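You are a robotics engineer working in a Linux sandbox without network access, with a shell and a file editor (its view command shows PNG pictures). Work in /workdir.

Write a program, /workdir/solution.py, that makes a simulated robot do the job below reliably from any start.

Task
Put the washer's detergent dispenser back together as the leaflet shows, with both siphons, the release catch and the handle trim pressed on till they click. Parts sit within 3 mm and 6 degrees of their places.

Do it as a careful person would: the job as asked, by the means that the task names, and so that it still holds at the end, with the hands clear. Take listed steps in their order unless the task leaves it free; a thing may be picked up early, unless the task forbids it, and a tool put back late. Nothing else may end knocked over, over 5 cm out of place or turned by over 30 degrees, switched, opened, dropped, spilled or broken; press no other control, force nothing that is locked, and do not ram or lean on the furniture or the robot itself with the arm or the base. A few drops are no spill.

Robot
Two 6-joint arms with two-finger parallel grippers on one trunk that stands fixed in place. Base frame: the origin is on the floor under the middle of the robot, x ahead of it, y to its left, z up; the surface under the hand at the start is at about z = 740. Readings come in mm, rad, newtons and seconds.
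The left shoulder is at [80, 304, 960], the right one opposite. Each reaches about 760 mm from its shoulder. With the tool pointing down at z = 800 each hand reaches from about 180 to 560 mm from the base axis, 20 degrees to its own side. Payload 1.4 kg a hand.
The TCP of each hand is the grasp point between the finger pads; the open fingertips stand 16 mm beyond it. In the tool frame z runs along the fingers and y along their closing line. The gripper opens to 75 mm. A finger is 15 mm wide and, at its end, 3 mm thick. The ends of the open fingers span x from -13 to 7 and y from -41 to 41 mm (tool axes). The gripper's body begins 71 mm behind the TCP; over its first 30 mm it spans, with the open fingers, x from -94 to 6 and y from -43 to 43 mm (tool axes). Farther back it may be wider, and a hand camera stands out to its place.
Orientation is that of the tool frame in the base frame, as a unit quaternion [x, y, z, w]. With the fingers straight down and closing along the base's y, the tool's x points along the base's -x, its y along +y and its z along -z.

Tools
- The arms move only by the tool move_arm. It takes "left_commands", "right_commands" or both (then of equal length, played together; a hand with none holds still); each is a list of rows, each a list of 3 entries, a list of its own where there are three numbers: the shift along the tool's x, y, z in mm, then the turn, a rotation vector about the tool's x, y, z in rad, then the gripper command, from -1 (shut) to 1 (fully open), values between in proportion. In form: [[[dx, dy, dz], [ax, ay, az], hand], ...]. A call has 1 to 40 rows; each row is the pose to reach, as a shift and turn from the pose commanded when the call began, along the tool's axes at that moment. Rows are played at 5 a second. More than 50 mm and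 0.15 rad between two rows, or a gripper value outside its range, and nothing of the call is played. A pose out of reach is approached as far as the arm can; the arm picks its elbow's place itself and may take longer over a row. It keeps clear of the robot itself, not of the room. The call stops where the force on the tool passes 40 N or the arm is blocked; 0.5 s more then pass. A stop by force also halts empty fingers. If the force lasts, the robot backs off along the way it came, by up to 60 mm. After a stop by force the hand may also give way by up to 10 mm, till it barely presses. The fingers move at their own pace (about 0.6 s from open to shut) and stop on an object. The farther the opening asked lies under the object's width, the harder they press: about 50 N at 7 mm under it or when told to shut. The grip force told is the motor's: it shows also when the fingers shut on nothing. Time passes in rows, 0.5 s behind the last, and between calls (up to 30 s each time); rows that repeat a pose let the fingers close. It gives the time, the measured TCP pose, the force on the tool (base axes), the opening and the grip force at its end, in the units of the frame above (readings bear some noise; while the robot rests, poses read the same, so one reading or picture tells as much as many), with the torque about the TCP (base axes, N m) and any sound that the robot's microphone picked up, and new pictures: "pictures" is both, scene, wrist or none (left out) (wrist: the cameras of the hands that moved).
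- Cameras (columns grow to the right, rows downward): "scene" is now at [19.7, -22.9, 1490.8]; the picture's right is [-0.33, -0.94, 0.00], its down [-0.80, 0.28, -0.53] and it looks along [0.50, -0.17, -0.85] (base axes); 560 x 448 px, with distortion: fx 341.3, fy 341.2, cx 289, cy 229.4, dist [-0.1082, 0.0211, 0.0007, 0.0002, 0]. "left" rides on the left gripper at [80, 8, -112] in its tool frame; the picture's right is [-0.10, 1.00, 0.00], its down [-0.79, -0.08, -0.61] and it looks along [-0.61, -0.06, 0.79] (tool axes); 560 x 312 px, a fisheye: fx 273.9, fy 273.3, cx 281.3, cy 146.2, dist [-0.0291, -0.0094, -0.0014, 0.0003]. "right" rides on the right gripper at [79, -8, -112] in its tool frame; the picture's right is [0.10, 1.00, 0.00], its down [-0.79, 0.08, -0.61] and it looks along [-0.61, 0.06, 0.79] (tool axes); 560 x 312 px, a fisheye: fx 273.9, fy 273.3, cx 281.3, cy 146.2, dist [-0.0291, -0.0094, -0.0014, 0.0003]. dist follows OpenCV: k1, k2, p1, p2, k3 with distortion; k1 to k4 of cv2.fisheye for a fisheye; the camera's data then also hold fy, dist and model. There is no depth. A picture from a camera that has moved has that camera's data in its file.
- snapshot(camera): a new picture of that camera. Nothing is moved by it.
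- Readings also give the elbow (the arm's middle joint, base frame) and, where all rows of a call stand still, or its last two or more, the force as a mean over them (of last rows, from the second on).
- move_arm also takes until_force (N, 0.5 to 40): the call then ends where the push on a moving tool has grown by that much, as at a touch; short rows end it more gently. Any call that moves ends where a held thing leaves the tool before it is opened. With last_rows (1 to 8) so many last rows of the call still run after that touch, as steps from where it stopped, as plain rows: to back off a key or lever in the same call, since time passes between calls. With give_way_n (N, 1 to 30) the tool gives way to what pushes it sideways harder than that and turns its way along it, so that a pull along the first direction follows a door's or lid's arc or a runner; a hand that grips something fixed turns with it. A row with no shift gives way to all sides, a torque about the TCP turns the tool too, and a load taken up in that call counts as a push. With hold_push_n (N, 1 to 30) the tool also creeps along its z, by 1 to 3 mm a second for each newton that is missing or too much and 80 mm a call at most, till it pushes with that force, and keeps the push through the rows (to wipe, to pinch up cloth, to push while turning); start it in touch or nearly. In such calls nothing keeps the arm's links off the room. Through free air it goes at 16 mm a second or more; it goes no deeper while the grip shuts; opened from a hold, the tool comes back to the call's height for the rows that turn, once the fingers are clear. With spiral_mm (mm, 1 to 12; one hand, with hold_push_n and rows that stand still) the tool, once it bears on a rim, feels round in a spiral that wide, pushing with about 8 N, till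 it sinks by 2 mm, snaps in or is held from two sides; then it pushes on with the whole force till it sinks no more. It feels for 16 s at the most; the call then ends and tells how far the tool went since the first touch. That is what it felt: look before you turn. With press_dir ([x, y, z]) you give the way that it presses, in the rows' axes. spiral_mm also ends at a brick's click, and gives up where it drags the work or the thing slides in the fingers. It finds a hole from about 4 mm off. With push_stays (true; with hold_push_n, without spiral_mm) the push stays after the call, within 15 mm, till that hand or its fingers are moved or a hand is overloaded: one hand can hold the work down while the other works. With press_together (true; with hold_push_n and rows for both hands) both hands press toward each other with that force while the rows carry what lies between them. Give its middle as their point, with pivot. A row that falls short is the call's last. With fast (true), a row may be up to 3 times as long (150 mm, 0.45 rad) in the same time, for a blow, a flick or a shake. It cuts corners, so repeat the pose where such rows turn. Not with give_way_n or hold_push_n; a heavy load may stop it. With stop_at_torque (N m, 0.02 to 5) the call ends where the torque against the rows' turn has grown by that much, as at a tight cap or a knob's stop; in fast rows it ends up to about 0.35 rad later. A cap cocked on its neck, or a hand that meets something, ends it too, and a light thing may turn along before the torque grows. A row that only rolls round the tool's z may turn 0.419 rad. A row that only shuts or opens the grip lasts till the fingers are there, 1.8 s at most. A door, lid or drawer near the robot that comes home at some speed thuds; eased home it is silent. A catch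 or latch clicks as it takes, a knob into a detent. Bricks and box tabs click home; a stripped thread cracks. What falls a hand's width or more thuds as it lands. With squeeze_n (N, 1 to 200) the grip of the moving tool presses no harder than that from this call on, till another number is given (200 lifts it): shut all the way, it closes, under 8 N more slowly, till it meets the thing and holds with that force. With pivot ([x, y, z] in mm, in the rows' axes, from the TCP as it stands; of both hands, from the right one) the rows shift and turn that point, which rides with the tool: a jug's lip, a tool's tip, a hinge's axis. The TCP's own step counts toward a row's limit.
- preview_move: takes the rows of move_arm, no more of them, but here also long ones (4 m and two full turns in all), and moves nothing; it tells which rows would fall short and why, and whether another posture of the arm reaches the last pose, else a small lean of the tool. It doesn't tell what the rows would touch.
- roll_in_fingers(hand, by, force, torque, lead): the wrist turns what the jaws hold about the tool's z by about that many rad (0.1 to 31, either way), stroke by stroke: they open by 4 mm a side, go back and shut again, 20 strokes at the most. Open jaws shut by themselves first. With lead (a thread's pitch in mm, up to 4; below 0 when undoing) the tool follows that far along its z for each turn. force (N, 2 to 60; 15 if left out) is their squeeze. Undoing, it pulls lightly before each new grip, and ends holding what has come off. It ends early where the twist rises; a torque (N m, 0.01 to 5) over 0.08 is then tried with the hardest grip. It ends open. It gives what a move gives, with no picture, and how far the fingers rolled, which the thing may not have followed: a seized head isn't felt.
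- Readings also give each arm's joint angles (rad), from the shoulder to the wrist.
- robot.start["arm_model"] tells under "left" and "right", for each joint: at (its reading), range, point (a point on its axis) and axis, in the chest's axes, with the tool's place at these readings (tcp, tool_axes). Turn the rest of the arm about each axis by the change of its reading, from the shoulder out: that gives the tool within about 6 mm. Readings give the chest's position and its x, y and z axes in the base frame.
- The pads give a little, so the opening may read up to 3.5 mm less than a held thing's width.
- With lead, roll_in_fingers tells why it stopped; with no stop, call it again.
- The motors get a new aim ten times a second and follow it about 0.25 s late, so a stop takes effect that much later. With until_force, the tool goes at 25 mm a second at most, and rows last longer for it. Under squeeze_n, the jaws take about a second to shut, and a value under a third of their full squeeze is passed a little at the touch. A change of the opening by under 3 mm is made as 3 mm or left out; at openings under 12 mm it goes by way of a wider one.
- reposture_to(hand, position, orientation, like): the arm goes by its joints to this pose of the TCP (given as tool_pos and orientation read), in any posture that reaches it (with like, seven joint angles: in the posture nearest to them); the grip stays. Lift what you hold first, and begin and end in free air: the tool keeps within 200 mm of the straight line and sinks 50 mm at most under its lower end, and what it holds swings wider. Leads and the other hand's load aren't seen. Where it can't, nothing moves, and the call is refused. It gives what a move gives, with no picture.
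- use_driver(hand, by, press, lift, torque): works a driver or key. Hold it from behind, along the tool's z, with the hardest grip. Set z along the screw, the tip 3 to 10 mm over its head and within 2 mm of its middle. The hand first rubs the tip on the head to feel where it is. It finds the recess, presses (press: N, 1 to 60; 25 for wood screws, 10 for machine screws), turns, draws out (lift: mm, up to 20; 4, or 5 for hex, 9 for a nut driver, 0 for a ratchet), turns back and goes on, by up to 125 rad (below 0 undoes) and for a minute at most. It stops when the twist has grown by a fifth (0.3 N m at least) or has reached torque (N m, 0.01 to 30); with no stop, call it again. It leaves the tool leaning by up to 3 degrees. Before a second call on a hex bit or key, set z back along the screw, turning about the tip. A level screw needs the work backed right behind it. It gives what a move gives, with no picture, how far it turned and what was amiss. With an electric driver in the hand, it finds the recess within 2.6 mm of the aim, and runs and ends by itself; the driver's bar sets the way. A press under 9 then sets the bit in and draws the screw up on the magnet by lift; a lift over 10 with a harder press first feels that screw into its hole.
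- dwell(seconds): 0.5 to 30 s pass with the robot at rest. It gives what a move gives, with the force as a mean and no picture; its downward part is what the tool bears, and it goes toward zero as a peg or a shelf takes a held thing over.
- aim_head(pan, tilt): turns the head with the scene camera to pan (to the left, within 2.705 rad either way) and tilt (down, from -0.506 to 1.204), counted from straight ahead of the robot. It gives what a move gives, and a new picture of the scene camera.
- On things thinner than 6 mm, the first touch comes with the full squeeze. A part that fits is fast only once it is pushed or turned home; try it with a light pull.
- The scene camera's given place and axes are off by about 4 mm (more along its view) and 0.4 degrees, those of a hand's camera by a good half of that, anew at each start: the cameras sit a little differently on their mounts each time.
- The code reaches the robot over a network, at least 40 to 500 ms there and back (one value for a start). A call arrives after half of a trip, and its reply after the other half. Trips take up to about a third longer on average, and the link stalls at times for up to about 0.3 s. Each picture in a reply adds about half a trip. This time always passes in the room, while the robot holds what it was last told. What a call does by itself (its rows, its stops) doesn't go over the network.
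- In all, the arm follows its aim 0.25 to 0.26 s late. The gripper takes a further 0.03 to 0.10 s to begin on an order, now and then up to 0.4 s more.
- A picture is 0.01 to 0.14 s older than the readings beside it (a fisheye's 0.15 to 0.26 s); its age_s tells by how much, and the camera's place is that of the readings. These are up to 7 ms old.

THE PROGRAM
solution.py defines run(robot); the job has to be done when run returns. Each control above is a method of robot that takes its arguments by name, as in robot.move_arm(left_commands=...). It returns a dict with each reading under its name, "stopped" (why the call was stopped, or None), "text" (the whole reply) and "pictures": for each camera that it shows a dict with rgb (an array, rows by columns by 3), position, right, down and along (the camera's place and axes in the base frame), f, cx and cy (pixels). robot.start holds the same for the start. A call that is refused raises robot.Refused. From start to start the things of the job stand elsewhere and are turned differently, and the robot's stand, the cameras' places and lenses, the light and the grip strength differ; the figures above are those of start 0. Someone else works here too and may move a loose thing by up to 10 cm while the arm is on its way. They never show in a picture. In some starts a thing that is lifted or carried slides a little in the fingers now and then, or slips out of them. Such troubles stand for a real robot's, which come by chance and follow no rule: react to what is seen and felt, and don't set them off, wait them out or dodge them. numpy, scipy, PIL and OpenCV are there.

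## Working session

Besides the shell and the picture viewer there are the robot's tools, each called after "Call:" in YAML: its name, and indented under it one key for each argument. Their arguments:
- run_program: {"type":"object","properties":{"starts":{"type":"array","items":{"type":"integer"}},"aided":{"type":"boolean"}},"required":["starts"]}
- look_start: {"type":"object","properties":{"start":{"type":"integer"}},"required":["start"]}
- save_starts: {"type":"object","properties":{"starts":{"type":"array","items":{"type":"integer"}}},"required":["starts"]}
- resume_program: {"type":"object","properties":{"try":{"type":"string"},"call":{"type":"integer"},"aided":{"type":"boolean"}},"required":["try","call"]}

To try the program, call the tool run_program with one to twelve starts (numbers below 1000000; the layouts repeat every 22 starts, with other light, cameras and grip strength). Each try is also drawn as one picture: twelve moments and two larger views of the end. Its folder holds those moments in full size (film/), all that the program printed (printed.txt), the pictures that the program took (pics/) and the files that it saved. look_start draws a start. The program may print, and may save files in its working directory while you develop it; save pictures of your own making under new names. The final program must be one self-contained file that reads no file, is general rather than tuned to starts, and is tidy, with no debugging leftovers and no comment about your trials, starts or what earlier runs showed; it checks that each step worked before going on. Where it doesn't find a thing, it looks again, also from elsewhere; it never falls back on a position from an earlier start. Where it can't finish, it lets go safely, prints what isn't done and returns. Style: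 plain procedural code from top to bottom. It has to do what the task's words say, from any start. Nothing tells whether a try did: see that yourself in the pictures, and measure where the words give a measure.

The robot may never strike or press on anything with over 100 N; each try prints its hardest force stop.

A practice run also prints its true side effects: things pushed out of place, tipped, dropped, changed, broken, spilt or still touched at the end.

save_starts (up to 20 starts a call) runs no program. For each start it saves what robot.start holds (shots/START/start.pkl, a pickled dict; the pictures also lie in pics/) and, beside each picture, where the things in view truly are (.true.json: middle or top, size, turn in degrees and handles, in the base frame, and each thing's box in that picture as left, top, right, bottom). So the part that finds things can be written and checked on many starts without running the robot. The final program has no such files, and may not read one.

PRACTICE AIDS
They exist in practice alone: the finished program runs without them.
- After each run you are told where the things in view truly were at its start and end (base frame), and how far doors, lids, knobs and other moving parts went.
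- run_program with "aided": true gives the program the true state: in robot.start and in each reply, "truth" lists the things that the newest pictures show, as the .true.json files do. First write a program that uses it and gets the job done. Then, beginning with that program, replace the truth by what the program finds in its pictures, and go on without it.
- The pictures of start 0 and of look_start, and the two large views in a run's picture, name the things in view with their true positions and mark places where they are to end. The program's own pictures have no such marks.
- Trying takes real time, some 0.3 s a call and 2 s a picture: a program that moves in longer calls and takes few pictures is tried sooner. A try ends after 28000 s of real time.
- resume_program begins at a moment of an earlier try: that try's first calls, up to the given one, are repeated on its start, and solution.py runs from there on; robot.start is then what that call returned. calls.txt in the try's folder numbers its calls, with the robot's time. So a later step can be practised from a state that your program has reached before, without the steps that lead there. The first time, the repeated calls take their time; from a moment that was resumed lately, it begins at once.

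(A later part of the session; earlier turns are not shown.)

```bash
cd /workdir && cat tmp/mv.py && python tmp/mv.py 420 3 052_391:160,164,165,166,168,170:"front panel" && grep -n "plan front\|work pose\|plan disp" runs/052_start391/printed.txt | cut -c1-200
```

```text
import sys; A=sys.argv; __name__='x'; exec(open('/workdir/dev/view.py').read())
# mv.py size cols RUN:idx,idx:name[%*!] ...
ims=[]; cache={}
for a in A[3:]:
    run,idx,spec=a.split(':'); raw=spec.endswith('!'); spec=spec.rstrip('!'); full=spec.endswith('*'); pad=45 if spec.endswith('%') else 14; spec=spec.rstrip('*%')
    if run not in cache: cache={run:views(run.replace('_','_start'))}
    for i in idx.split(','):
        v=revive(cache[run][int(i)]); ims.append(show(v,[named(k) for k in spec.split('+')],int(A[1]),'%s %s %s'%(run,i,v['tag']),raw,full,pad))
cv2.imwrite('/workdir/tmp/v.png',tile(ims,int(A[2])))
12:#0 work pose: stay 202.0 move 41.1 there 37.1
38:#19 work pose: stay 27.9 move 29.2 there 27.7
215:#131 plan front panel 2.3 left w16+24 lean 10->10 skew 0 roll 24->-78 m 0.32 0.69 to [334.  48.] up [0. 0. 1.] yaw -30 gap 24
256:#161 plan front panel 0.2 left w16+24 lean 0->1 skew 0 roll 95->65 m 0.40 0.43 to SEAT up [-0.  0.  1.] yaw -70 gap 9
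271:#171 plan front panel 1.6 right w16+21 lean -1->0 skew 9 roll 96->16 m 0.38 0.63 to SEAT up [-0. -0.  1.] yaw -70 gap 9
279:#177 plan front panel 7.0 right w66+9 lean -8->-27 skew 10 roll -59->-99 m 0.90 0.32 to [ 421. -450.] up [ 0. -1.  0.] yaw 179 gap 24
286:#183 plan front panel inf NO MOVE
287:work pose: stay 11.7 move 12.6 there 11.2
```

```bash
cd /workdir && python tmp/mv.py 520 3 052_391:160,164,165:"front panel*" 052_391:166,168,170:"front panel*"; echo done
```

```text
done
```

View /workdir/tmp/v.png

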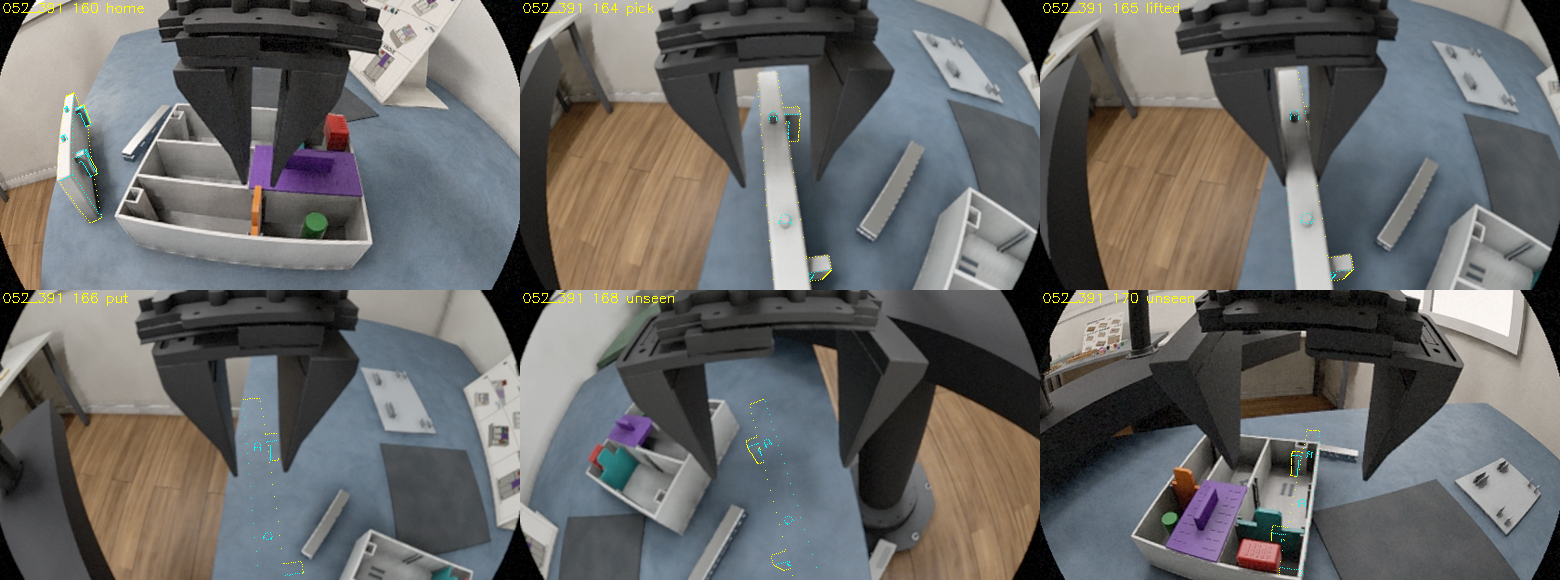

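```bash
cd /workdir && for s in 382 385 388; do echo == $s; grep -n -B9 -A7 "stopped" runs/052_start$s/printed.txt | cut -c1-230; done
```

```text
== 382
80-  ins 0.97 0.23 [0.7 0.8 2.1] [ 0.8 -0.5 -0.2] hand 16.6 [ 0.1 -0.2  0.6][ 0.2 -0.  -0. ]
81-#45 #46   press 5 [-0.9 -0.1  4.1] [ 1.2 -0.1 -0.5] False
82-  press 8 [-0.3 -1.1  6.7] [-1.7  2.5 -0.3] False
83-  press 10 [0.1 0.8 8.9] [-0.9 -1.5 -1.1] False
84-  press 12 [ 0.3 -0.4 11.9] [-1.   0.4 -1.3] False
85-  press 15 [ 1.1  0.4 14.6] [-3.1 -0.1 -2.1] False
86-  press 18 [-1.   0.4 16.9] [-1.2 -1.9 -2.1] False
87-   >> heard: snap [ 0.4  0.  17.9] t=395
88-  press 20 [ 0.4  0.  17.9] [-3.2  0.4 -3.5] True
89:   >> stops so far: 1, the hardest at 40 N | stopped in row 7 (right hand): the force on the tool passed its limit at 40 N (the readings are from after the stop); the commanded pose is now the measured one [-0.4  0.5  0.5] t=39
90-  home? blue siphon 0.50 [-0.5 -0.  -0. ][ 0. -0. -0.]
91-#47 SEATED blue siphon clicked True t=400
92-inspect green siphon right 0.80 [ 486.5 -320.3  748.9] [ 1. -0.  0.]
93-#48 mouth green siphon 0.0 1.20
94-plan green siphon 5.8 right w18+24 lean 0->0 skew 0 roll 55->92 m 0.69 0.45 to [ 475. -208.] up [1. 0. 0.] yaw 180 gap 24
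95-  pick 0.78 [ 0.5  3.2 46.3][-0.7 -0.2 -0.5] anchor [ 0.   1.8 -0.2]
96-#49   pick 0.72 [ 3.2 -1.5 24.3][ 0.7  0.6 -0.1] anchor [ 0.5  3.7 -0.5]
== 385
35-#16 calib left rest 3 [547.6 359.3 738.9] [ 0.4 -0.2 -0.2  0.3  1.8  0. ] [-0.1 -1.9 -1. ]
36-#17 calib left rest 4 [547.6 358.2 739.1] [ 0.3 -0.3 -0.2  0.4  1.7 -0. ] [-0.1 -2.  -1.6]
37-#18 calib left dispenser 5 [618.   57.4 742.9] [ 0.3 -0.2 -0.2  0.3  1.8 -0.1] [-0.2 -2.6 -0.9]
38-#19   pick 0.91 [15.1 -2.3 47.9][-0.5 -0.  -0.6] anchor [-0.7 -0.8  2.4]
39-#20   pick 0.91 [ 3.   1.1 16.9][-0.  -0.1 -0. ] anchor [-0.2 -0.7  2.9]
40-#21   pick 0.88 [-0.1  2.4  0.1][ 0.  -0.1 -0. ] anchor [-0.1  0.   3.1]
41-#22   pick 0.88 [1.1 2.3 0.1][-0.   0.1  0. ] anchor [0.4 1.5 2.9]
42-#23   pick 0.87 [-2.6  0.2 -1.8][ 0.  -0.2 -0. ] anchor [0.4 1.7 3. ]
43-#24   shut 6.1 [-2.5 -0.  -1.6][-0.  -0.2  0. ]
44:   >> stopped in row 6 (left hand): the held thing left the tool; the commanded pose is now the measured one [-1.6  1.  -0.1] t=229
45-inspect dispenser left 0.93 [611.8  63.4 768.9] [-0. -0.  1.]
46-#25 work pose: stay 143.7 move 20.8 there 17.8
47-left w4+24 lean 30->30 skew 0 roll 9->-67 m 0.43 0.55 to [400. -80.] up [0. 0. 1.] yaw -110 gap 24
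48-  pick 0.90 [14.7  0.1 46.5][ 0.2  0.7 -0.4] anchor [0.1 0.1 3.2]
49-#26   pick 0.91 [ 2.1  0.5 16.6][-0.2 -0.3  0.1] anchor [0.9 0.8 3.5]
50-#27   pick 0.87 [-1.   0.9  0.5][-0.1 -0.5  0.2] anchor [-0.1 -0.1  3.8]
51-#28   shut 6.1 [ 0.6 -0.  -0.1][-0.  -0.2 -0. ]
== 388
207-  pick 0.88 [23.6 -1.9 47.4][ 0.1 -0.1  0.4] anchor [ 0.8 -2.7  1.5]
208-#128   pick 0.72 [ 1.  -0.9 19.2][-2.8 -0.1 -2.1] anchor [ 0.9 -3.4  1.4]
209-#129   pick 0.82 [ 0.5  3.5 -0.1][4.3 0.6 2.8] anchor [ 1.3 -1.3  2.1]
210-#130   pick 0.47 [-0.9  4.4 -2.9][-1.4 -0.2 -1.1] anchor [2.1 2.1 2.7]
211-#131   pick 0.69 [1.4 1.  0.5][ 0.7 -0.   0.9] anchor [3.3 2.5 2.6]
212-#132   shut 29.0 [ 3.2 -0.  -1.1][-0.   0.5 -0. ]
213-    slid? 0.48 0.75 [np.int64(42), np.int64(40)] [-1.3  0.   0.1][ 0.  -0.1 -0. ]
214-    SLID
215-  lifted 0.75 29.0 [ 2.  0. -1.][ 0.   0.3 -0. ]
216:#133    >> stops so far: 1, the hardest at 40 N | stopped in row 26 (right hand): the force on the tool passed its limit at 40 N (the readings are from after the stop); the commanded pose is now the measured one [-1.7 -2.9 -0.
217-  over spot 0.76 29.0 [-0.2 -0.2  0.3][ 0.1 -0.1 -0.1]
218-#134   down [ 0.1 -2.3 -1.4][-0.5  0.2 -0.1]
219-#135 inspect release catch left 1.00 [343.7  95.4 751. ] [0. 0. 1.]
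220-#136 mouth release catch 22.0 0.14
221-plan release catch 1.0 left w30+24 lean 0->0 skew 0 roll -77->-92 m 0.70 0.44 to SEAT up [-0.  0.  1.] yaw -89 gap 9
222-  pick 0.95 [-3.3 -1.1 47.5][-0.3 -0.3  0.3] anchor [ 0.9 -1.2  0.1]
223-#137   pick 0.93 [-2.6 -1.9 21.9][ 0.9 -0.1 -0.3] anchor [ 1.  -1.5 -0. ]
```

```bash
cd /workdir && cat src/p4_moves.py src/p5_looking.py
```

```text
# ---------------------------------------------------------------- moving

hands = {'left': {}, 'right': {}}
heard = {'click': False}


def true_pose_at(hand, read, drift=None):
    """Where the tool truly is at a reading; the drift is an offset of each joint and a shift of the whole arm."""
    drift = hands[hand]['drift'] if drift is None else drift
    return shifted(tool_for(hand, joints_for(hand, read)[0] + drift[:6]), drift[6:])


def reading_for(hand, T):
    return tool_for(hand, room_to_move(hand, T)[0])


def room_to_move(hand, T):
    """The joint angles for true tool poses, and the room left to the nearest limit."""
    drift = hands[hand]['drift']
    return joints_for(hand, shifted(T, -drift[6:]), drift[:6])


def within_reach(hand, T):
    """A true pose, drawn in a little where it lies at the very end of the arm's reach."""
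    nearer = shifted(T, unit((arm_base(hand) - T[:3, 3]) * (1, 1, 0)) * np.arange(20)[:, None])
    return nearer[np.argmax(room_to_move(hand, nearer)[1] > 0.04)]


def tool(hand):
    return true_pose_at(hand, hands[hand]['read'])


def note(reply):
    for hand, state in hands.items():
        if hand + '_tool_pos' in reply:
            state['read'] = pose(reply[hand + '_tool_pos'], Rotation.from_quat(reply[hand + '_orientation']).as_matrix())
            state['width'], state['joints'] = reply[hand + '_gripper_width'], reply[hand + '_joint angles']
    sounds = str(reply.get('heard'))
    heard['click'] = (heard['click'] or 'snap' in sounds or 'click' in sounds) and 'pop' not in sounds
    return reply


def take_aim(robot, hand):
    """Commands the pose where the hand is, for after a move that fell short nothing tells what is commanded."""
    state = hands[hand]
    state['aim'] = shifted(state['read'], Z * 3)
    try:
        note(robot.reposture_to(hand=hand, position=state['aim'][:3, 3].tolist(), like=list(state['joints']),
                                orientation=Rotation.from_matrix(state['aim'][:3, :3]).as_quat().tolist()))
    except robot.Refused:
        LOG('reposture refused')  # DEV
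        state['aim'] = state['read']


def play(robot, hand, path, pictures='none'):
    """Sends the hand along poses as its motors read them; gives the last reply."""
    state = hands[hand]
    for first in range(0, len(path), 40):
        part = path[first:first + 40]
        steps = [to_step(inv(state['aim']) @ T) for T in part]
        rows = [[step[:3].tolist(), step[3:].tolist(), float(np.clip(state['opening'] / 37.5 - 1, -1, 1))] for step in steps]
        wanted = pictures if first + 40 >= len(path) else 'none'
        reply = note(robot.move_arm(**{hand + '_commands': rows}, pictures=wanted))
        globals()['SENT'] = part[-1]; SAID(hand, reply)  # DEV
        state['aim'] = part[-1]
        state['short'] = bool(reply['stopped']) or 'out of reach' in reply['text']
        if state['short']:
            take_aim(robot, hand)
            return dict(reply, pictures={})
    return reply


def line(hand, start, end, pace):
    """Poses on the straight way between two poses, pace mm apart, or closer where the joints have to turn far."""
    step = to_step(inv(start) @ end)
    turns = np.abs(joints_for(hand, end)[0] - joints_for(hand, start)[0]).max()
    count = int(max(np.linalg.norm(step[:3]), 200 * np.linalg.norm(step[3:]), 200 * turns) / pace) + 1
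    return [start @ to_pose(step * (k + 1) / count) for k in range(count)]


def arc(hand, start, end):
    """Poses on the way between two poses on which all joints turn evenly, easing in and out."""
    first, last = joints_for(hand, start)[0], joints_for(hand, end)[0]
    fine = np.array([tool_for(hand, q) for q in np.linspace(first, last, 13)])
    steps = np.array([to_step(inv(a) @ b) for a, b in zip(fine, fine[1:])])
    longest = max(np.linalg.norm(steps[:, :3], axis=1).max() / 32, np.linalg.norm(steps[:, 3:], axis=1).max() / 0.1)
    share = np.linspace(0, 1, int(12 * longest * 1.3) + 2)[1:]
    share = 0.4 * share + 0.6 * share ** 2 * (3 - 2 * share)
    return [tool_for(hand, first + (last - first) * u) for u in share]


def lag(hand):
    """What turns a true pose near the present one into the pose to command for it."""
    return hands[hand]['aim'] @ inv(tool(hand))


def slide(robot, hand, target, pace=12.0, pictures='none'):
    """Moves the tool straight from where it truly is to a true pose."""
    path = line(hand, hands[hand]['aim'], lag(hand) @ target, pace)
    return play(robot, hand, path + path[-1:], pictures)


def lower(robot, hand, depth, pace=3.0):
    """Lowers the aim straight down; the soft arm presses on whatever stops it. Gives how far the hand sank."""
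    state = hands[hand]
    level, path = state['read'][2, 3], line(hand, state['aim'], shifted(state['aim'], -Z * depth), pace)
    play(robot, hand, path + path[-1:] * 2)
    return level - state['read'][2, 3]


def touch_down(robot, hand, steps):
    """Lowers the hand by small steps till something holds it up."""
    for _ in range(steps):
        if lower(robot, hand, 4) < 1.5:
            break


def bear(robot, hand, force):
    """Makes the soft arm, held up where it is, bear with a force at its fingertips; gives the force that it feels."""
    state = hands[hand]
    q = joints_for(hand, state['read'])[0]
    levers = np.array([apply(tool_for(hand, q + nudge) - tool_for(hand, q), Z * 12) / 1e-4 for nudge in np.eye(6) * 1e-4])
    target = tool_for(hand, q + levers @ force / JOINT_STIFFNESS)
    return np.array(play(robot, hand, line(hand, state['aim'], target, 5) + [target] * 2)[hand + '_force'])


def set_jaws(robot, hand, opening):
    hands[hand]['opening'] = opening
    play(robot, hand, [hands[hand]['aim']] * 6)
# ---------------------------------------------------------------- keeping track of things

places = {}
seated = {}
# The filter's state: the drift of each arm and the pose of each landmark.
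OWN = {'left': slice(0, 9), 'right': slice(9, 18), 'dispenser': slice(18, 24), 'rest': slice(24, 30)}
landmarks = {}
doubt = np.zeros((30, 30))


def wake(robot):
    note(robot.start)
    for hand, state in hands.items():
        state.update(aim=state['read'], opening=75.0, load=None, grip=None, short=False, looks=0, drift=np.zeros(9))
        state.update(camera=inv(state['read']) @ make_view(robot.start['pictures'][hand])['pose'], mount_known=spread(2.5, 0.01))
        q = joints_for(hand, pose(arm_base(hand) + (380, 0, -130), DOWN))[0]
        levers = np.array([(tool_for(hand, q + nudge) - tool_for(hand, q))[:3, 3] / 1e-4 for nudge in np.eye(6) * 1e-4]).T
        causes = np.block([[np.eye(6), np.zeros((6, 3))], [-levers, np.eye(3)]]) * np.repeat((1.3 * DEG, 2.5 * DEG, 3.0), 3)
        doubt[OWN[hand], OWN[hand]] = causes @ causes.T


def place(name, T):
    places[name] = T
    if name == 'dispenser':
        places.update({part: T @ seat for part, seat in seated.items()})


def middle_of(name):
    return apply(places[name], SHAPE[name]['middle'])


def find_mount(hand, view):
    """Corrects the camera's place on the hand by the outline of the open fingers."""
    state = hands[hand]
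    prior = inv(state['camera'])
    T, fit, told = refine(view, 'fingers', prior, prior, state['mount_known'], (12, 10, 7, 5, 3, 2, 1.5))
    if fit > 0.6:
        state['camera'], state['mount_known'] = inv(T), state['mount_known'] + told


def hand_view(robot, hand, reply):
    """The picture of the hand's camera, with its true pose and with the gripper as a screen."""
    state = hands[hand]
    if hand not in reply.get('pictures', {}):
        reply = note(robot.snapshot(camera=hand))
    view = make_view(reply['pictures'][hand])
    if state['width'] > 74.5 and state['mount_known'][2, 2] < 3:
        find_mount(hand, view)
    view.update(hand=hand, pose=tool(hand) @ state['camera'], gripper=gripper_screens(state['camera'], state['width']))
    if state['load']:
        place(state['load'], tool(hand) @ state['held'])
    globals()['VIEW'] = view  # DEV
    return view


def set_screens(view, name):
    """Makes everything but the named thing a screen in this view."""
    view['screens'] = list(view.get('gripper', []))
    for other, T in places.items():
        if name == 'dispenser' and other in seated:
            view['screens'].append(('rider', seated[other], SHAPE[other]['opaque']))
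        elif other != name:
            view['screens'].append(('boxes', inv(T) @ view['pose'], SHAPE[other]['opaque']))


def best_fit(view, name, guesses, frame, reach, millimetres, degrees):
    """The best fit within reach mm of guesses that are sure to so many mm and degrees in a frame.

    Gives the pose, how well it fits and what the picture tells of it.
    """
    to_camera = inv(view['pose'])
    guesses, frame = [to_camera @ T for T in guesses], to_camera @ frame
    pixels = reach * view['f'] / np.linalg.norm(apply(guesses[0], SHAPE[name]['middle']))
    fits = [(guesses[0], 0.0, np.zeros((6, 6)))]
    for _, T, guess in search(view, name, guesses, spread(millimetres, 1, frame)[:3, :3], pixels, 1.0 + pixels / 20)[:3]:
        fits.append(refine(view, name, T, guess, spread(millimetres, degrees, inv(guess) @ frame)))
        if fits[-1][1] > 0.85:
            break
    T, fit, told = max(fits, key=lambda item: item[1])
    return view['pose'] @ T, fit, told


def lengthwise_evidence(view, T):
    """What speaks for the dispenser's place along its long walls: its end walls and the coloured parts in it."""
    T = inv(view['pose']) @ T
    point, pixel, normal, border, _ = outline(view, 'dispenser', T)
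    ends, evidence = np.abs(np.abs(point[:, 1]) - 93.5) < 1.6, 0.0
    if ends.any():
        offset, weight = edge_offsets(view, 'dispenser', pixel[ends], normal[ends], border[ends], 1.5)
        evidence = np.sum((np.abs(offset) < 0.8) * np.clip(3 * weight, 0, 1)) / 300
    for name in seated.keys() & HUES.keys():
        top = SHAPE[name]['skin'][SHAPE[name]['skin'][:, 2] + PARTS[name][0][2] > 50][::5]
        pixel = project(view, apply(T @ seated[name], top))
        evidence += 0.5 * np.sum(sample(likeness(view, name), pixel) * in_picture(view, pixel)) / len(top) if len(top) else 0
    return evidence


def see(view, name, reach=6.0, turns=(0,), loose=1.0, enough=0.5):
    """Looks for a thing that rests near its known place; notes the place and gives how well it fits."""
    set_screens(view, name)
    frame, sure = pose(middle_of(name)), (np.array((2.5, 2.5, 1.5)) * loose, (0.6 * loose, 0.6 * loose, 5))
    best = best_fit(view, name, [turned(places[name], Z * angle * DEG, middle_of(name)) for angle in turns], frame, reach, *sure)
    along = (inv(places[name]) @ best[0])[1, 3]
    if name == 'dispenser' and (abs(along) > 3 or (reach > 6 and best[1] < 0.9)):
        steps = [step for step in (0, -6, 6, -13, 13) if abs(step) < reach]
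        found = [best] + [best_fit(view, name, [best[0] @ pose(Y * (step - along))], frame, 2, *sure) for step in steps]
        merits = [fit + lengthwise_evidence(view, T) - abs((inv(places[name]) @ T)[1, 3]) / (12 * reach) for T, fit, _ in found]
        best = found[np.argmax(merits)]
    T, fit, view['told'] = best
    if fit > enough:
        place(name, T)
    return fit


def see_load(view, in_full_sight=True, just_taken=False):
    """Measures how the held thing sits in the fingers, where it may have slid down or turned."""
    state, now = hands[view['hand']], tool(view['hand'])
    name, grip, to_camera = state['load'], state['grip'], inv(state['camera'])
    set_screens(view, name)
    firm = spread((0.6, 0.5, 1.5), (0.5, 0.7, 0.5), inv(grip))
    T, fit, _ = refine(view, name, to_camera @ state['held'], to_camera @ grip, firm, (4, 3, 2, 2, 1.5))
    T = view['pose'] @ T
    for angles, wanted in (((0,), 0.9 if just_taken else 0.7), (range(-30, 31, 5), 0.55)):
        if fit < wanted and in_full_sight:
            guesses = [now @ pose(axes=turn(Y * angle * DEG)) @ grip for angle in angles]
            slid, better, _ = best_fit(view, name, guesses, now, 12, (1.5, 0.6, 3), (0.8, 1 + 2 * (len(angles) > 1), 0.8))
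            shown = [outline(view, name, inv(view['pose']) @ guess)[3].sum() for guess in (T, slid)]
            rise = (apply(slid, SHAPE[name]['middle']) - apply(T, SHAPE[name]['middle']))[2]
            LOG('    slid? %.2f %.2f' % (fit, better), shown, fmt(inv(now) @ slid @ inv(grip)))  # DEV
            if better > 0.7 and better * min(shown[1] / max(shown[0], 1), 1) > fit + 0.1 and (just_taken or rise < 0.5 or fit < 0.35):
                LOG('    SLID')  # DEV
                T, fit, state['grip'] = slid, better, inv(now) @ slid
    if fit > 0.45:
        state['held'] = inv(now) @ T
    place(name, now @ state['held'])
    view['load fit'] = fit  # DEV


def learn_drift(view, name, expected):
    """One step of a Kalman filter that learns the joints' errors from a landmark that has just been seen."""
    hand, own, T = view['hand'], OWN[name], places[name]
    state, seen = hands[hand], inv(view['pose']) @ T
    off = to_step(inv(landmarks.get(name, expected)) @ T)
    if name not in landmarks or (state['looks'] > 2 and (np.linalg.norm(off[:2]) > 9 or abs(off[5]) > 6 * DEG)):
        mat = 1.5 * (name == 'dispenser')
        landmarks[name] = pose((*expected[:2, 3], TABLE_Z + mat), turn(aligning(expected[:3, 2], Z)) @ expected[:3, :3])
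        doubt[own], doubt[:, own] = 0, 0
        doubt[own, own] = inv(spread((15, 15, 0.5 + mat), (0.2 + mat / 4, 0.2 + mat / 4, 5)))

    def miss(change):
        camera = true_pose_at(hand, state['read'], state['drift'] + change[OWN[hand]]) @ state['camera']
        return to_step(inv(landmarks[name] @ to_pose(change[own])) @ camera @ seen)

    base = miss(np.zeros(30))
    rates = np.stack([(miss(nudge) - base) / 1e-4 for nudge in np.eye(30) * 1e-4], 1)
    noise = inv(view['told'] + spread(50, 20)) + inv(spread(1.5, 0.3))
    gain = doubt @ rates.T @ inv(rates @ doubt @ rates.T + noise)
    change = -gain @ base
    doubt[:] -= gain @ rates @ doubt
    for side in hands:
        hands[side]['drift'] = hands[side]['drift'] + change[OWN[side]]
    for mark in landmarks:
        landmarks[mark] = landmarks[mark] @ to_pose(change[OWN[mark]])
    state['looks'] += 1
    view['pose'] = tool(hand) @ state['camera']
    place(name, view['pose'] @ seen)


def see_landmarks(view):
    """Learns from the dispenser and the slotted rest where they are near and in good sight.

    As long as little is known of the arm's errors, its camera may point some degrees off in any way.
    """
    eye = view['pose'][:3, 3]
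    for name in ('dispenser', 'rest'):
        if name in places and np.linalg.norm(middle_of(name) - eye) < 340:
            expected = places[name]
            set_screens(view, name)
            if outline(view, name, inv(view['pose']) @ expected)[4] > 0.3:
                if hands[view['hand']]['looks'] < 3:
                    guesses = [turned(expected, (np.array(k) - 3) * 4 * DEG, eye) for k in np.ndindex(7, 7, 7)]
                    place(name, best_fit(view, name, guesses, pose(middle_of(name)), 22, 12, 3)[0])
                if see(view, name, 14, (-4, 0, 4), 3, 0.75) > 0.75:
                    learn_drift(view, name, expected)
                else:
                    place(name, expected)
```

```bash
cd /workdir && cat tmp/c1.py; python tmp/c1.py 052_start382 390 401 | cut -c1-260; echo; sed -n 176,216p runs/052_start388/printed.txt | cut -c1-230
```

```text
import sys,pickle,glob; A=sys.argv; __name__='x'; exec(open('/workdir/dev/view.py').read())
d=glob.glob('/workdir/runs/%s*'%A[1])[0]; f=open(d+'/calls.pkl','rb'); calls=[]
while True:
    try: calls.append(pickle.load(f))
    except EOFError: break
np.set_printoptions(precision=2,suppress=True,linewidth=200)
for c in calls:
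    if float(A[2])<=c['time']<=float(A[3]):
        q,m=joints_for(c['hand'],c['read']); qa,ma=joints_for(c['hand'],c['aim'])
        print('%.0f'%c['time'],c['hand'][0],c['read'][:3,3].round(1),'aim-read',(c['aim']-c['read'])[:3,3].round(1),'F',c['force'],'q',q,'m %.2f %.2f'%(m,ma))
391 r [378.2 -55.5 799.9] aim-read [-15.7 -13.8 -34.3] F [1.1, 0.4, 14.6] q [0.62 0.82 1.4  0.93 1.58 0.33] m 0.61 0.63
393 r [380.1 -57.3 799.9] aim-read [ -2.3 -13.2 -40. ] F [-1.0, 0.4, 16.9] q [0.62 0.81 1.42 0.91 1.58 0.32] m 0.63 0.71
395 r [378.1 -55.  798.5] aim-read [-10.9  -9.3 -43.5] F [0.4, 0.0, 17.9] q [0.62 0.79 1.45 0.88 1.58 0.33] m 0.66 0.74
396 r [382.1 -53.8 801.8] aim-read [ -4.2  -4.  -12. ] F [-0.4, 0.5, 0.5] q [0.62 0.83 1.38 0.94 1.58 0.32] m 0.59 0.59
399 r [381.2 -54.6 804.6] aim-read [0.9 0.8 5.2] F [-1.4, -0.5, 0.5] q [0.62 0.83 1.37 0.96 1.58 0.32] m 0.58 0.57
400 r [382.  -54.3 854.7] aim-read [0.9 0.7 5.1] F [0.2, -0.2, -0.4] q [0.62 0.77 1.26 1.12 1.58 0.32] m 0.41 0.41

#107   pick 0.77 [-2.4  0.2  0. ][-0.2 -0.2 -0.5] anchor [ 2.3  1.5 -1.7]
#108   pick 0.81 [ 0.5 -1.9 -1.6][0.2 0.2 0.4] anchor [ 2.   1.5 -1.5]
#109   pick 0.64 [ 1.6 -0.3  0.9][-0.4 -0.  -0.6] anchor [ 2.4  2.2 -1.9]
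#110   shut 15.5 [1.9 0.  0.7][ 0. -0.  0.]
    slid? 0.90 0.85 [np.int64(36), np.int64(37)] [-1.1 -0.1  0.1][ 0.  0. -0.]
  lifted 0.90 15.5 [ 1.3 -0.1  0.3][ 0.  -0.2  0. ]
#111   over spot 0.97 15.5 [-0.6 -0.1 -0.3][ 0. -0. -0.]
#112   down [0.9 0.7 3.5][ 0.3 -0.3  0.2]
#113 inspect release catch right 1.00 [717.2 -86.8 750.7] [-0.  0.  1.]
#114 mouth release catch 22.0 0.07
inspect front panel right 0.89 [383.6  -0.6 776.6] [ 0. -0.  1.]
#115 plan rake release catch 10.0 left w16+24 lean 60->60 skew 0 roll -12->-1 m 0.55 0.34 to [694. -27.] up [0. 0. 1.] yaw 59 gap 24 (array([-20,   0,  60]), ('release catch', array([ -61. , -105.7,    0. ])))
tight route -354.0097607884218
  pick 0.78 [23.8  1.4 44.5][ 0.3 -0.2 -0.4] anchor [ 3.9 -2.3  0.8]
#116   pick 0.45 [ 7.3 -1.6 12.8][ 1.7 -0.1  1.2] anchor [ 0.9 -1.4  1.4]
#117   pick 0.77 [2.5 0.2 2.4][-0.3  0.2  0.3] anchor [ 2.2 -2.1  1. ]
#118   pick 0.35 [ 0.5  1.9 -1. ][-0.5 -0.1 -0.2] anchor [ 2.2 -2.1  1. ]
#119   pick 0.66 [ 2.2 -0.7 -0.1][ 0.2  0.3 -0.2] anchor [ 2.9 -0.6  0.7]
#120   shut 15.5 [ 2.  -0.  -0.3][-0.   0.5  0. ]
    slid? 0.42 0.68 [np.int64(59), np.int64(59)] [-1.1 -0.7  1.1][-0.2  0.1  0.1]
    slid? 0.42 0.66 [np.int64(59), np.int64(59)] [-1.1 -0.7  1.2][-0.2  0.1  0.1]
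  lifted 0.42 15.5 [ 2.  -0.  -0.3][-0.   0.5  0. ]
#121     slid? 0.47 0.74 [np.int64(59), np.int64(58)] [-1.2 -0.6  1.2][-0.1  0.   0.1]
    SLID
  over spot 0.74 15.5 [ 0. -0.  0.][-0. -0.  0.]
#122   down [3.  0.8 6.8][ 0.  -0.8  0.1]
#123 #124   over spot 0.85 15.5 [-0.1  0.   0.4][-0.1  0.1  0.2]
#125   down [3.4 1.1 5.6][ 0.3 -0.7 -0.1]
#126 inspect release catch right 0.99 [ 671.6 -169.7  750.9] [-0. -0.  1.]
#127 mouth release catch 22.0 0.11
plan release catch 5.6 right w30+21 lean 50->50 skew 10 roll 26->-4 m 0.51 0.89 to [340.  90.] up [0. 0. 1.] yaw -120 gap 24
  pick 0.88 [23.6 -1.9 47.4][ 0.1 -0.1  0.4] anchor [ 0.8 -2.7  1.5]
#128   pick 0.72 [ 1.  -0.9 19.2][-2.8 -0.1 -2.1] anchor [ 0.9 -3.4  1.4]
#129   pick 0.82 [ 0.5  3.5 -0.1][4.3 0.6 2.8] anchor [ 1.3 -1.3  2.1]
#130   pick 0.47 [-0.9  4.4 -2.9][-1.4 -0.2 -1.1] anchor [2.1 2.1 2.7]
#131   pick 0.69 [1.4 1.  0.5][ 0.7 -0.   0.9] anchor [3.3 2.5 2.6]
#132   shut 29.0 [ 3.2 -0.  -1.1][-0.   0.5 -0. ]
    slid? 0.48 0.75 [np.int64(42), np.int64(40)] [-1.3  0.   0.1][ 0.  -0.1 -0. ]
    SLID
  lifted 0.75 29.0 [ 2.  0. -1.][ 0.   0.3 -0. ]
#133    >> stops so far: 1, the hardest at 40 N | stopped in row 26 (right hand): the force on the tool passed its limit at 40 N (the readings are from after the stop); the commanded pose is now the measured one [-1.7 -2.9 -0.5] t
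```

```bash
cd /workdir && grep -n "stopped" runs/052_start388/printed.txt | cut -c200-330;  grep -n "limit" runs/052_start388/calls.txt runs/052_start382/calls.txt | cut -c1-400
```

```text
the measured one [-1.7 -2.9 -0.5] t=920
```

```bash
cd /workdir && python tmp/c1.py 052_start388 905 940 | cut -c1-200; grep -n "tight" runs/052_start388/printed.txt | cut -c1-100; ls runs/052_start388/film; awk '$0 ~ /9[12][0-9]\.[0-9]/' runs/052_start388/calls.txt | cut -c1-150 | head -12; python tmp/mv.py 520 3 052_388:133,134,135:"release catch*!"
```

```text
907 r [ 671.8 -176.3  739.7] aim-read [-0.2 -0.9 -3.8] F [-4.1, -1.1, 1.2] q [0.29 1.36 0.71 0.47 2.04 0.47] m 0.14 0.14
910 r [ 673.5 -172.2  743.3] aim-read [-1.5 -0.3 -5. ] F [-0.3, -0.6, 0.4] q [0.29 1.35 0.71 0.47 2.03 0.45] m 0.14 0.15
912 r [ 676.5 -171.3  743.4] aim-read [-4.5 -1.2 -5.1] F [0.8, -0.7, 0.6] q [0.3  1.36 0.69 0.46 2.03 0.45] m 0.13 0.15
914 r [ 673.4 -172.7  764.1] aim-read [ 4.6  1.4 13.7] F [10.5, 3.6, -2.1] q [0.29 1.38 0.56 0.62 2.03 0.45] m 0.06 0.08
920 r [338.9  52.6 781.8] aim-read [11.1 11.  -7.1] F [-1.7, -2.9, -0.5] q [ 0.85  0.57  2.08 -0.19  1.4  -0.12] m 0.98 1.00
922 r [350.5  64.9 761.3] aim-read [1.3 1.4 1.3] F [-2.4, -2.4, 1.7] q [ 0.85  0.67  2.06 -0.34  1.39 -0.12] m 0.99 0.99
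924 r [349.6  64.1 747.4] aim-read [-0.2 -0.8 -1.4] F [0.0, -0.8, 0.4] q [ 0.85  0.71  2.06 -0.36  1.4  -0.12] m 0.99 1.00
926 r [349.   63.2 743.3] aim-read [ 0.4  0.1 -1.3] F [-0.8, -0.6, 0.3] q [ 0.85  0.72  2.06 -0.37  1.4  -0.12] m 0.99 1.00
927 r [349.   63.  739.7] aim-read [ 0.4  0.3 -1.7] F [-1.4, -1.2, 0.3] q [ 0.85  0.73  2.06 -0.37  1.4  -0.12] m 1.00 1.00
929 r [350.5  65.  739.2] aim-read [-1.1 -1.7 -5.2] F [-1.1, -1.3, 2.3] q [ 0.85  0.74  2.05 -0.39  1.4  -0.12] m 1.00 1.00
930 r [350.3  65.  739.2] aim-read [-0.9 -1.7 -1.2] F [0.8, -0.1, 0.6] q [ 0.85  0.74  2.05 -0.39  1.4  -0.12] m 1.00 1.00
932 r [350.4  64.9 739.3] aim-read [-1.  -1.6 -1.3] F [0.7, 0.0, -0.4] q [ 0.85  0.74  2.06 -0.39  1.4  -0.12] m 1.00 1.00
934 r [353.5  66.3 778.2] aim-read [0.8 1.6 4.3] F [-0.9, -0.9, -0.9] q [ 0.85  0.63  2.03 -0.24  1.4  -0.13] m 1.03 1.03
171:tight route -354.1291767743853
188:tight route -354.0097607884218
00_0s.png
01_73s.png
02_101s.png
03_194s.png
04_248s.png
05_358s.png
06_447s.png
07_613s.png
08_783s.png
09_1079s.png
10_1273s.png
11_1375s.png
266 911.8 s move_arm
267 913.7 s move_arm
268 919.6 s move_arm
269 920.6 s reposture_to
270 920.8 s snapshot
271 922.5 s move_arm
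272 924.4 s move_arm
273 925.9 s move_arm
274 927.3 s move_arm
275 928.8 s move_arm
```

View /workdir/runs/052_start388/film.png

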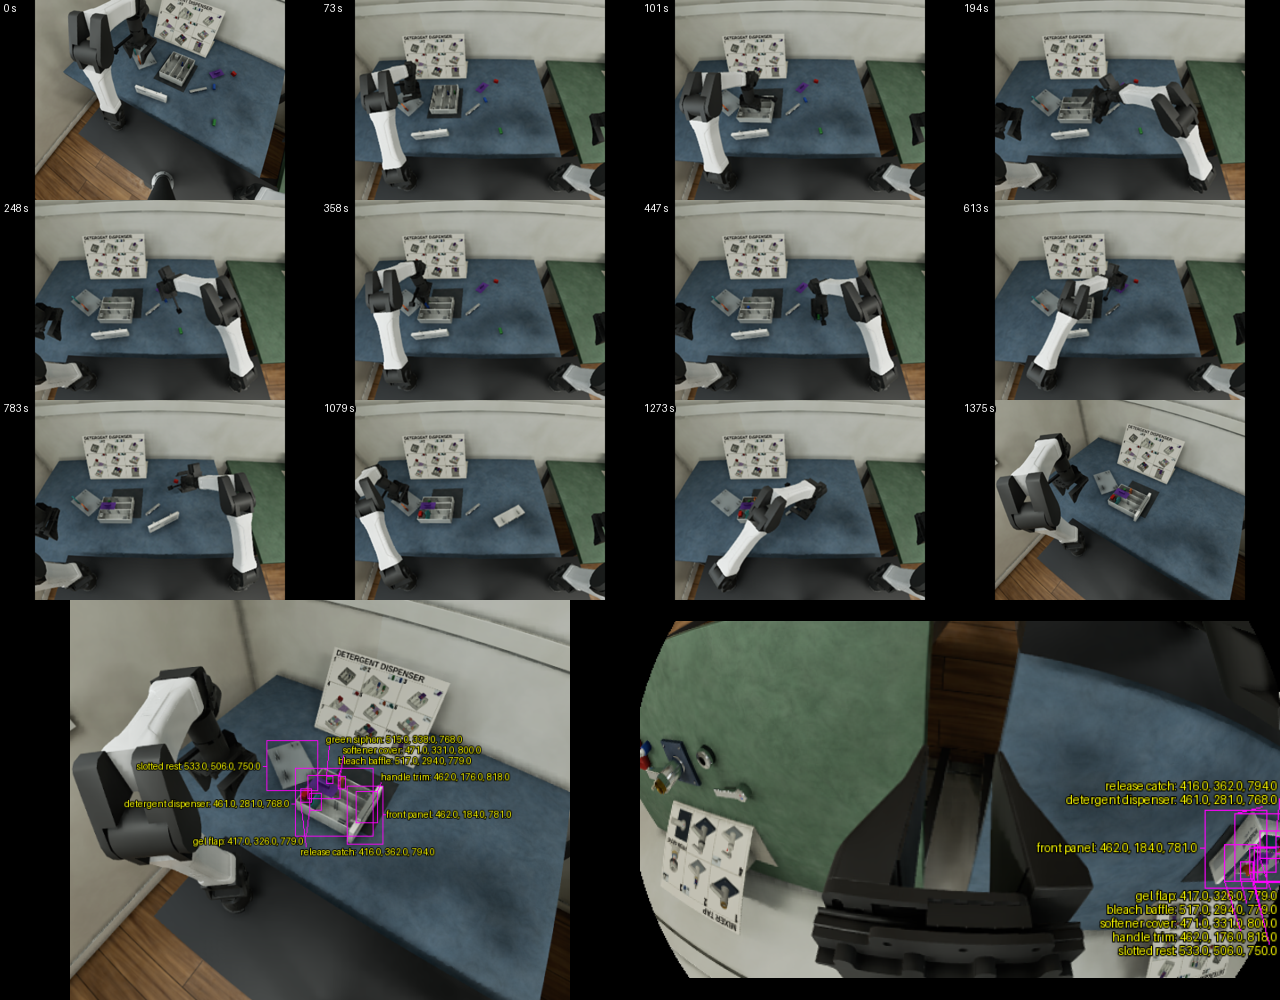

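```bash
cd /workdir && cat src/p1_geometry.py | sed -n 60,125p; cat dev/view.py | head -60; sed -n 268p runs/052_start388/calls.txt | cut -c1-300; ls runs/052_start388
```

```text
def angle_between(a, b):
    return np.arccos(np.clip(np.sum(unit(a) * unit(b), -1), -1, 1))


def aligning(a, b):
    """The smallest turn that takes direction a to direction b."""
    return unit(np.cross(a, b)) * angle_between(a, b)


# ---------------------------------------------------------------- the arms

SIDE = {'left': 1.0, 'right': -1.0}
OTHER = {'left': 'right', 'right': 'left'}
DOWN = np.diag([-1.0, 1.0, -1.0])
JOINT_LOW = np.array([-2.58, -1.535, 0.035, -1.535, 0.035, -2.059])
JOINT_HIGH = np.array([3.01, 2.059, 3.054, 1.535, 3.106, 2.059])
JOINT_STIFFNESS = np.array([80, 105, 48, 9, 9, 9]) * 1e3  # N mm per rad
UPPER_ARM, FOREARM, FOREARM_RISE, WRIST_LINK, SHOULDER_OUT = 264.0, 245.0, 60.0, 74.0, 20.0
WRIST_IN_TOOL = np.array([-44.0, 0.0, -166.3])


def arm_base(hand):
    return np.array([60.0, 300.0 * SIDE[hand], 960.0])


def joints_for(hand, T, errors=0):
    """Joint angles for tool poses, less their errors, and the room left to the nearest limit (below 0: out of reach)."""
    s, R = SIDE[hand], T[..., :3, :3]
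    wrist = T[..., :3, 3] + R @ WRIST_IN_TOOL - arm_base(hand)
    swing = np.arctan2(wrist[..., 1], wrist[..., 0])
    cos, sin, along = np.cos(swing), np.sin(swing), R[..., 2]
    lean = np.arctan2(along[..., 0] * cos + along[..., 1] * sin, -along[..., 2])
    aside = np.arcsin(np.clip(along[..., 1] * cos - along[..., 0] * sin, -1, 1))
    out = np.hypot(wrist[..., 0], wrist[..., 1]) - SHOULDER_OUT - WRIST_LINK * np.sin(lean)
    up = wrist[..., 2] + WRIST_LINK * np.cos(lean)
    a, b, span = UPPER_ARM, np.hypot(FOREARM, FOREARM_RISE), np.hypot(out, up)
    bend = np.arccos(np.clip((span ** 2 - a * a - b * b) / (2 * a * b), -1, 0.99))
    shoulder = np.arctan2(out, up) - np.arctan2(b * np.sin(bend), a + b * np.cos(bend))
    elbow = bend + np.arctan2(FOREARM_RISE, FOREARM)
    level = -np.stack([np.cos(lean) * cos, np.cos(lean) * sin, np.sin(lean)], -1)
    roll = np.arctan2(np.sum(np.cross(level, R[..., 0]) * along, -1), np.sum(level * R[..., 0], -1))
    q = np.stack([-s * swing, shoulder, elbow, np.pi - lean - shoulder - elbow, np.pi / 2 + s * aside, -s * roll], -1) - errors
    return q, np.minimum(np.minimum(q - JOINT_LOW, JOINT_HIGH - q).min(-1), (a + b - span) / 100)


def arm_points(hand, q):
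    """Shoulder, elbow and the two wrist points, with the tool's axes."""
    s = SIDE[hand]
    swing, fore, lean = -s * q[0], q[1] + q[2], np.pi - q[1] - q[2] - q[3]
    out = np.cumsum([SHOULDER_OUT, UPPER_ARM * np.sin(q[1]), FOREARM * np.sin(fore) - FOREARM_RISE * np.cos(fore),
                     WRIST_LINK * np.sin(lean)])
    up = np.cumsum([0, UPPER_ARM * np.cos(q[1]), FOREARM * np.cos(fore) + FOREARM_RISE * np.sin(fore),
                    -WRIST_LINK * np.cos(lean)])
    points = arm_base(hand) + np.stack([out * np.cos(swing), out * np.sin(swing), up], 1)
    return points, turn(Z * swing) @ turn(-Y * lean) @ turn(X * s * (q[4] - np.pi / 2)) @ DOWN @ turn(-Z * s * q[5])


def tool_for(hand, q):
    points, R = arm_points(hand, q)
    return pose(points[-1] - R @ WRIST_IN_TOOL, R)


"""view.py RUN size cols idx[:name[+name]][r]...   r = raw (no overlay); name 'full' = whole picture"""
exec(open('/workdir/dev/off.py').read())
def views(run):
    out=[]; f=open(glob.glob('/workdir/runs/%s*/views.pkl'%run)[0],'rb')
    while True:
        try: out.append(pickle.load(f))
        except EOFError: return out
def revive(d):
    v=make_view(d); v['pose']=d['pose']; places.clear(); places.update(d['places']); seated.clear(); seated.update(d['seated'])
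    for h in hands: hands[h].update(d['hands'][h])
    if 'hand' in d: v['gripper']=gripper_screens(hands[d['hand']]['camera'],hands[d['hand']]['width'])
    return v
def named(k): return [n for n in SHAPE if k in n][0]
def show(v,names,size,label,raw=False,full=False,pad=14):
    px=[]
    for n in names:
        set_screens(v,n); px.append(outline(v,n,inv(v['pose'])@places[n])[1:4:2])
    c=project(v,apply(inv(v['pose'])@places[names[0]],SHAPE[names[0]]['corners'])); W=np.array(v['rgb'].shape[1::-1])
    lo=np.clip(c.min(0)-pad,0,W-20).astype(int); hi=np.clip(c.max(0)+pad,lo+20,W).astype(int)
    if full: lo,hi=np.array([0,0]),W
    sc=min(size/(hi-lo).max(),7)
    im=(255*(v['rgb'][lo[1]:hi[1],lo[0]:hi[0],::-1]/255.)**.65).astype(np.uint8); im=cv2.resize(im,None,fx=sc,fy=sc,interpolation=cv2.INTER_CUBIC)
    for p,b in px*(not raw):
        for u,k in zip(((p-lo+.5)*sc-.5).round().astype(int),b):
            if 0<=u[0]<im.shape[1] and 0<=u[1]<im.shape[0]: im[u[1],u[0]]=(0,255,255) if k else (255,255,0)
    if v['model']=='fisheye': im=im[::-1,::-1].copy()
    cv2.putText(im,label,(2,12),0,.45,(0,255,255),1); return im
if __name__=='__main__':
    V=views(sys.argv[1]); ims=[]
    for a in sys.argv[4:]:
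        idx,spec=a.split(':'); raw=spec.endswith('!'); spec=spec.rstrip('!'); full=spec.endswith('*'); pad=45 if spec.endswith('%') else 14; spec=spec.rstrip('*%')
        for i in idx.split(','):
            v=revive(V[int(i)]); ims.append(show(v,[named(k) for k in spec.split('+')],int(sys.argv[2]),'%s %s'%(i,v['tag']),raw,full,pad))
    cv2.imwrite('/workdir/tmp/v.png',tile(ims,int(sys.argv[3])))
268 919.6 s move_arm
calls.pkl
calls.txt
film
film.png
pics
printed.txt
solution.py
views.pkl
```

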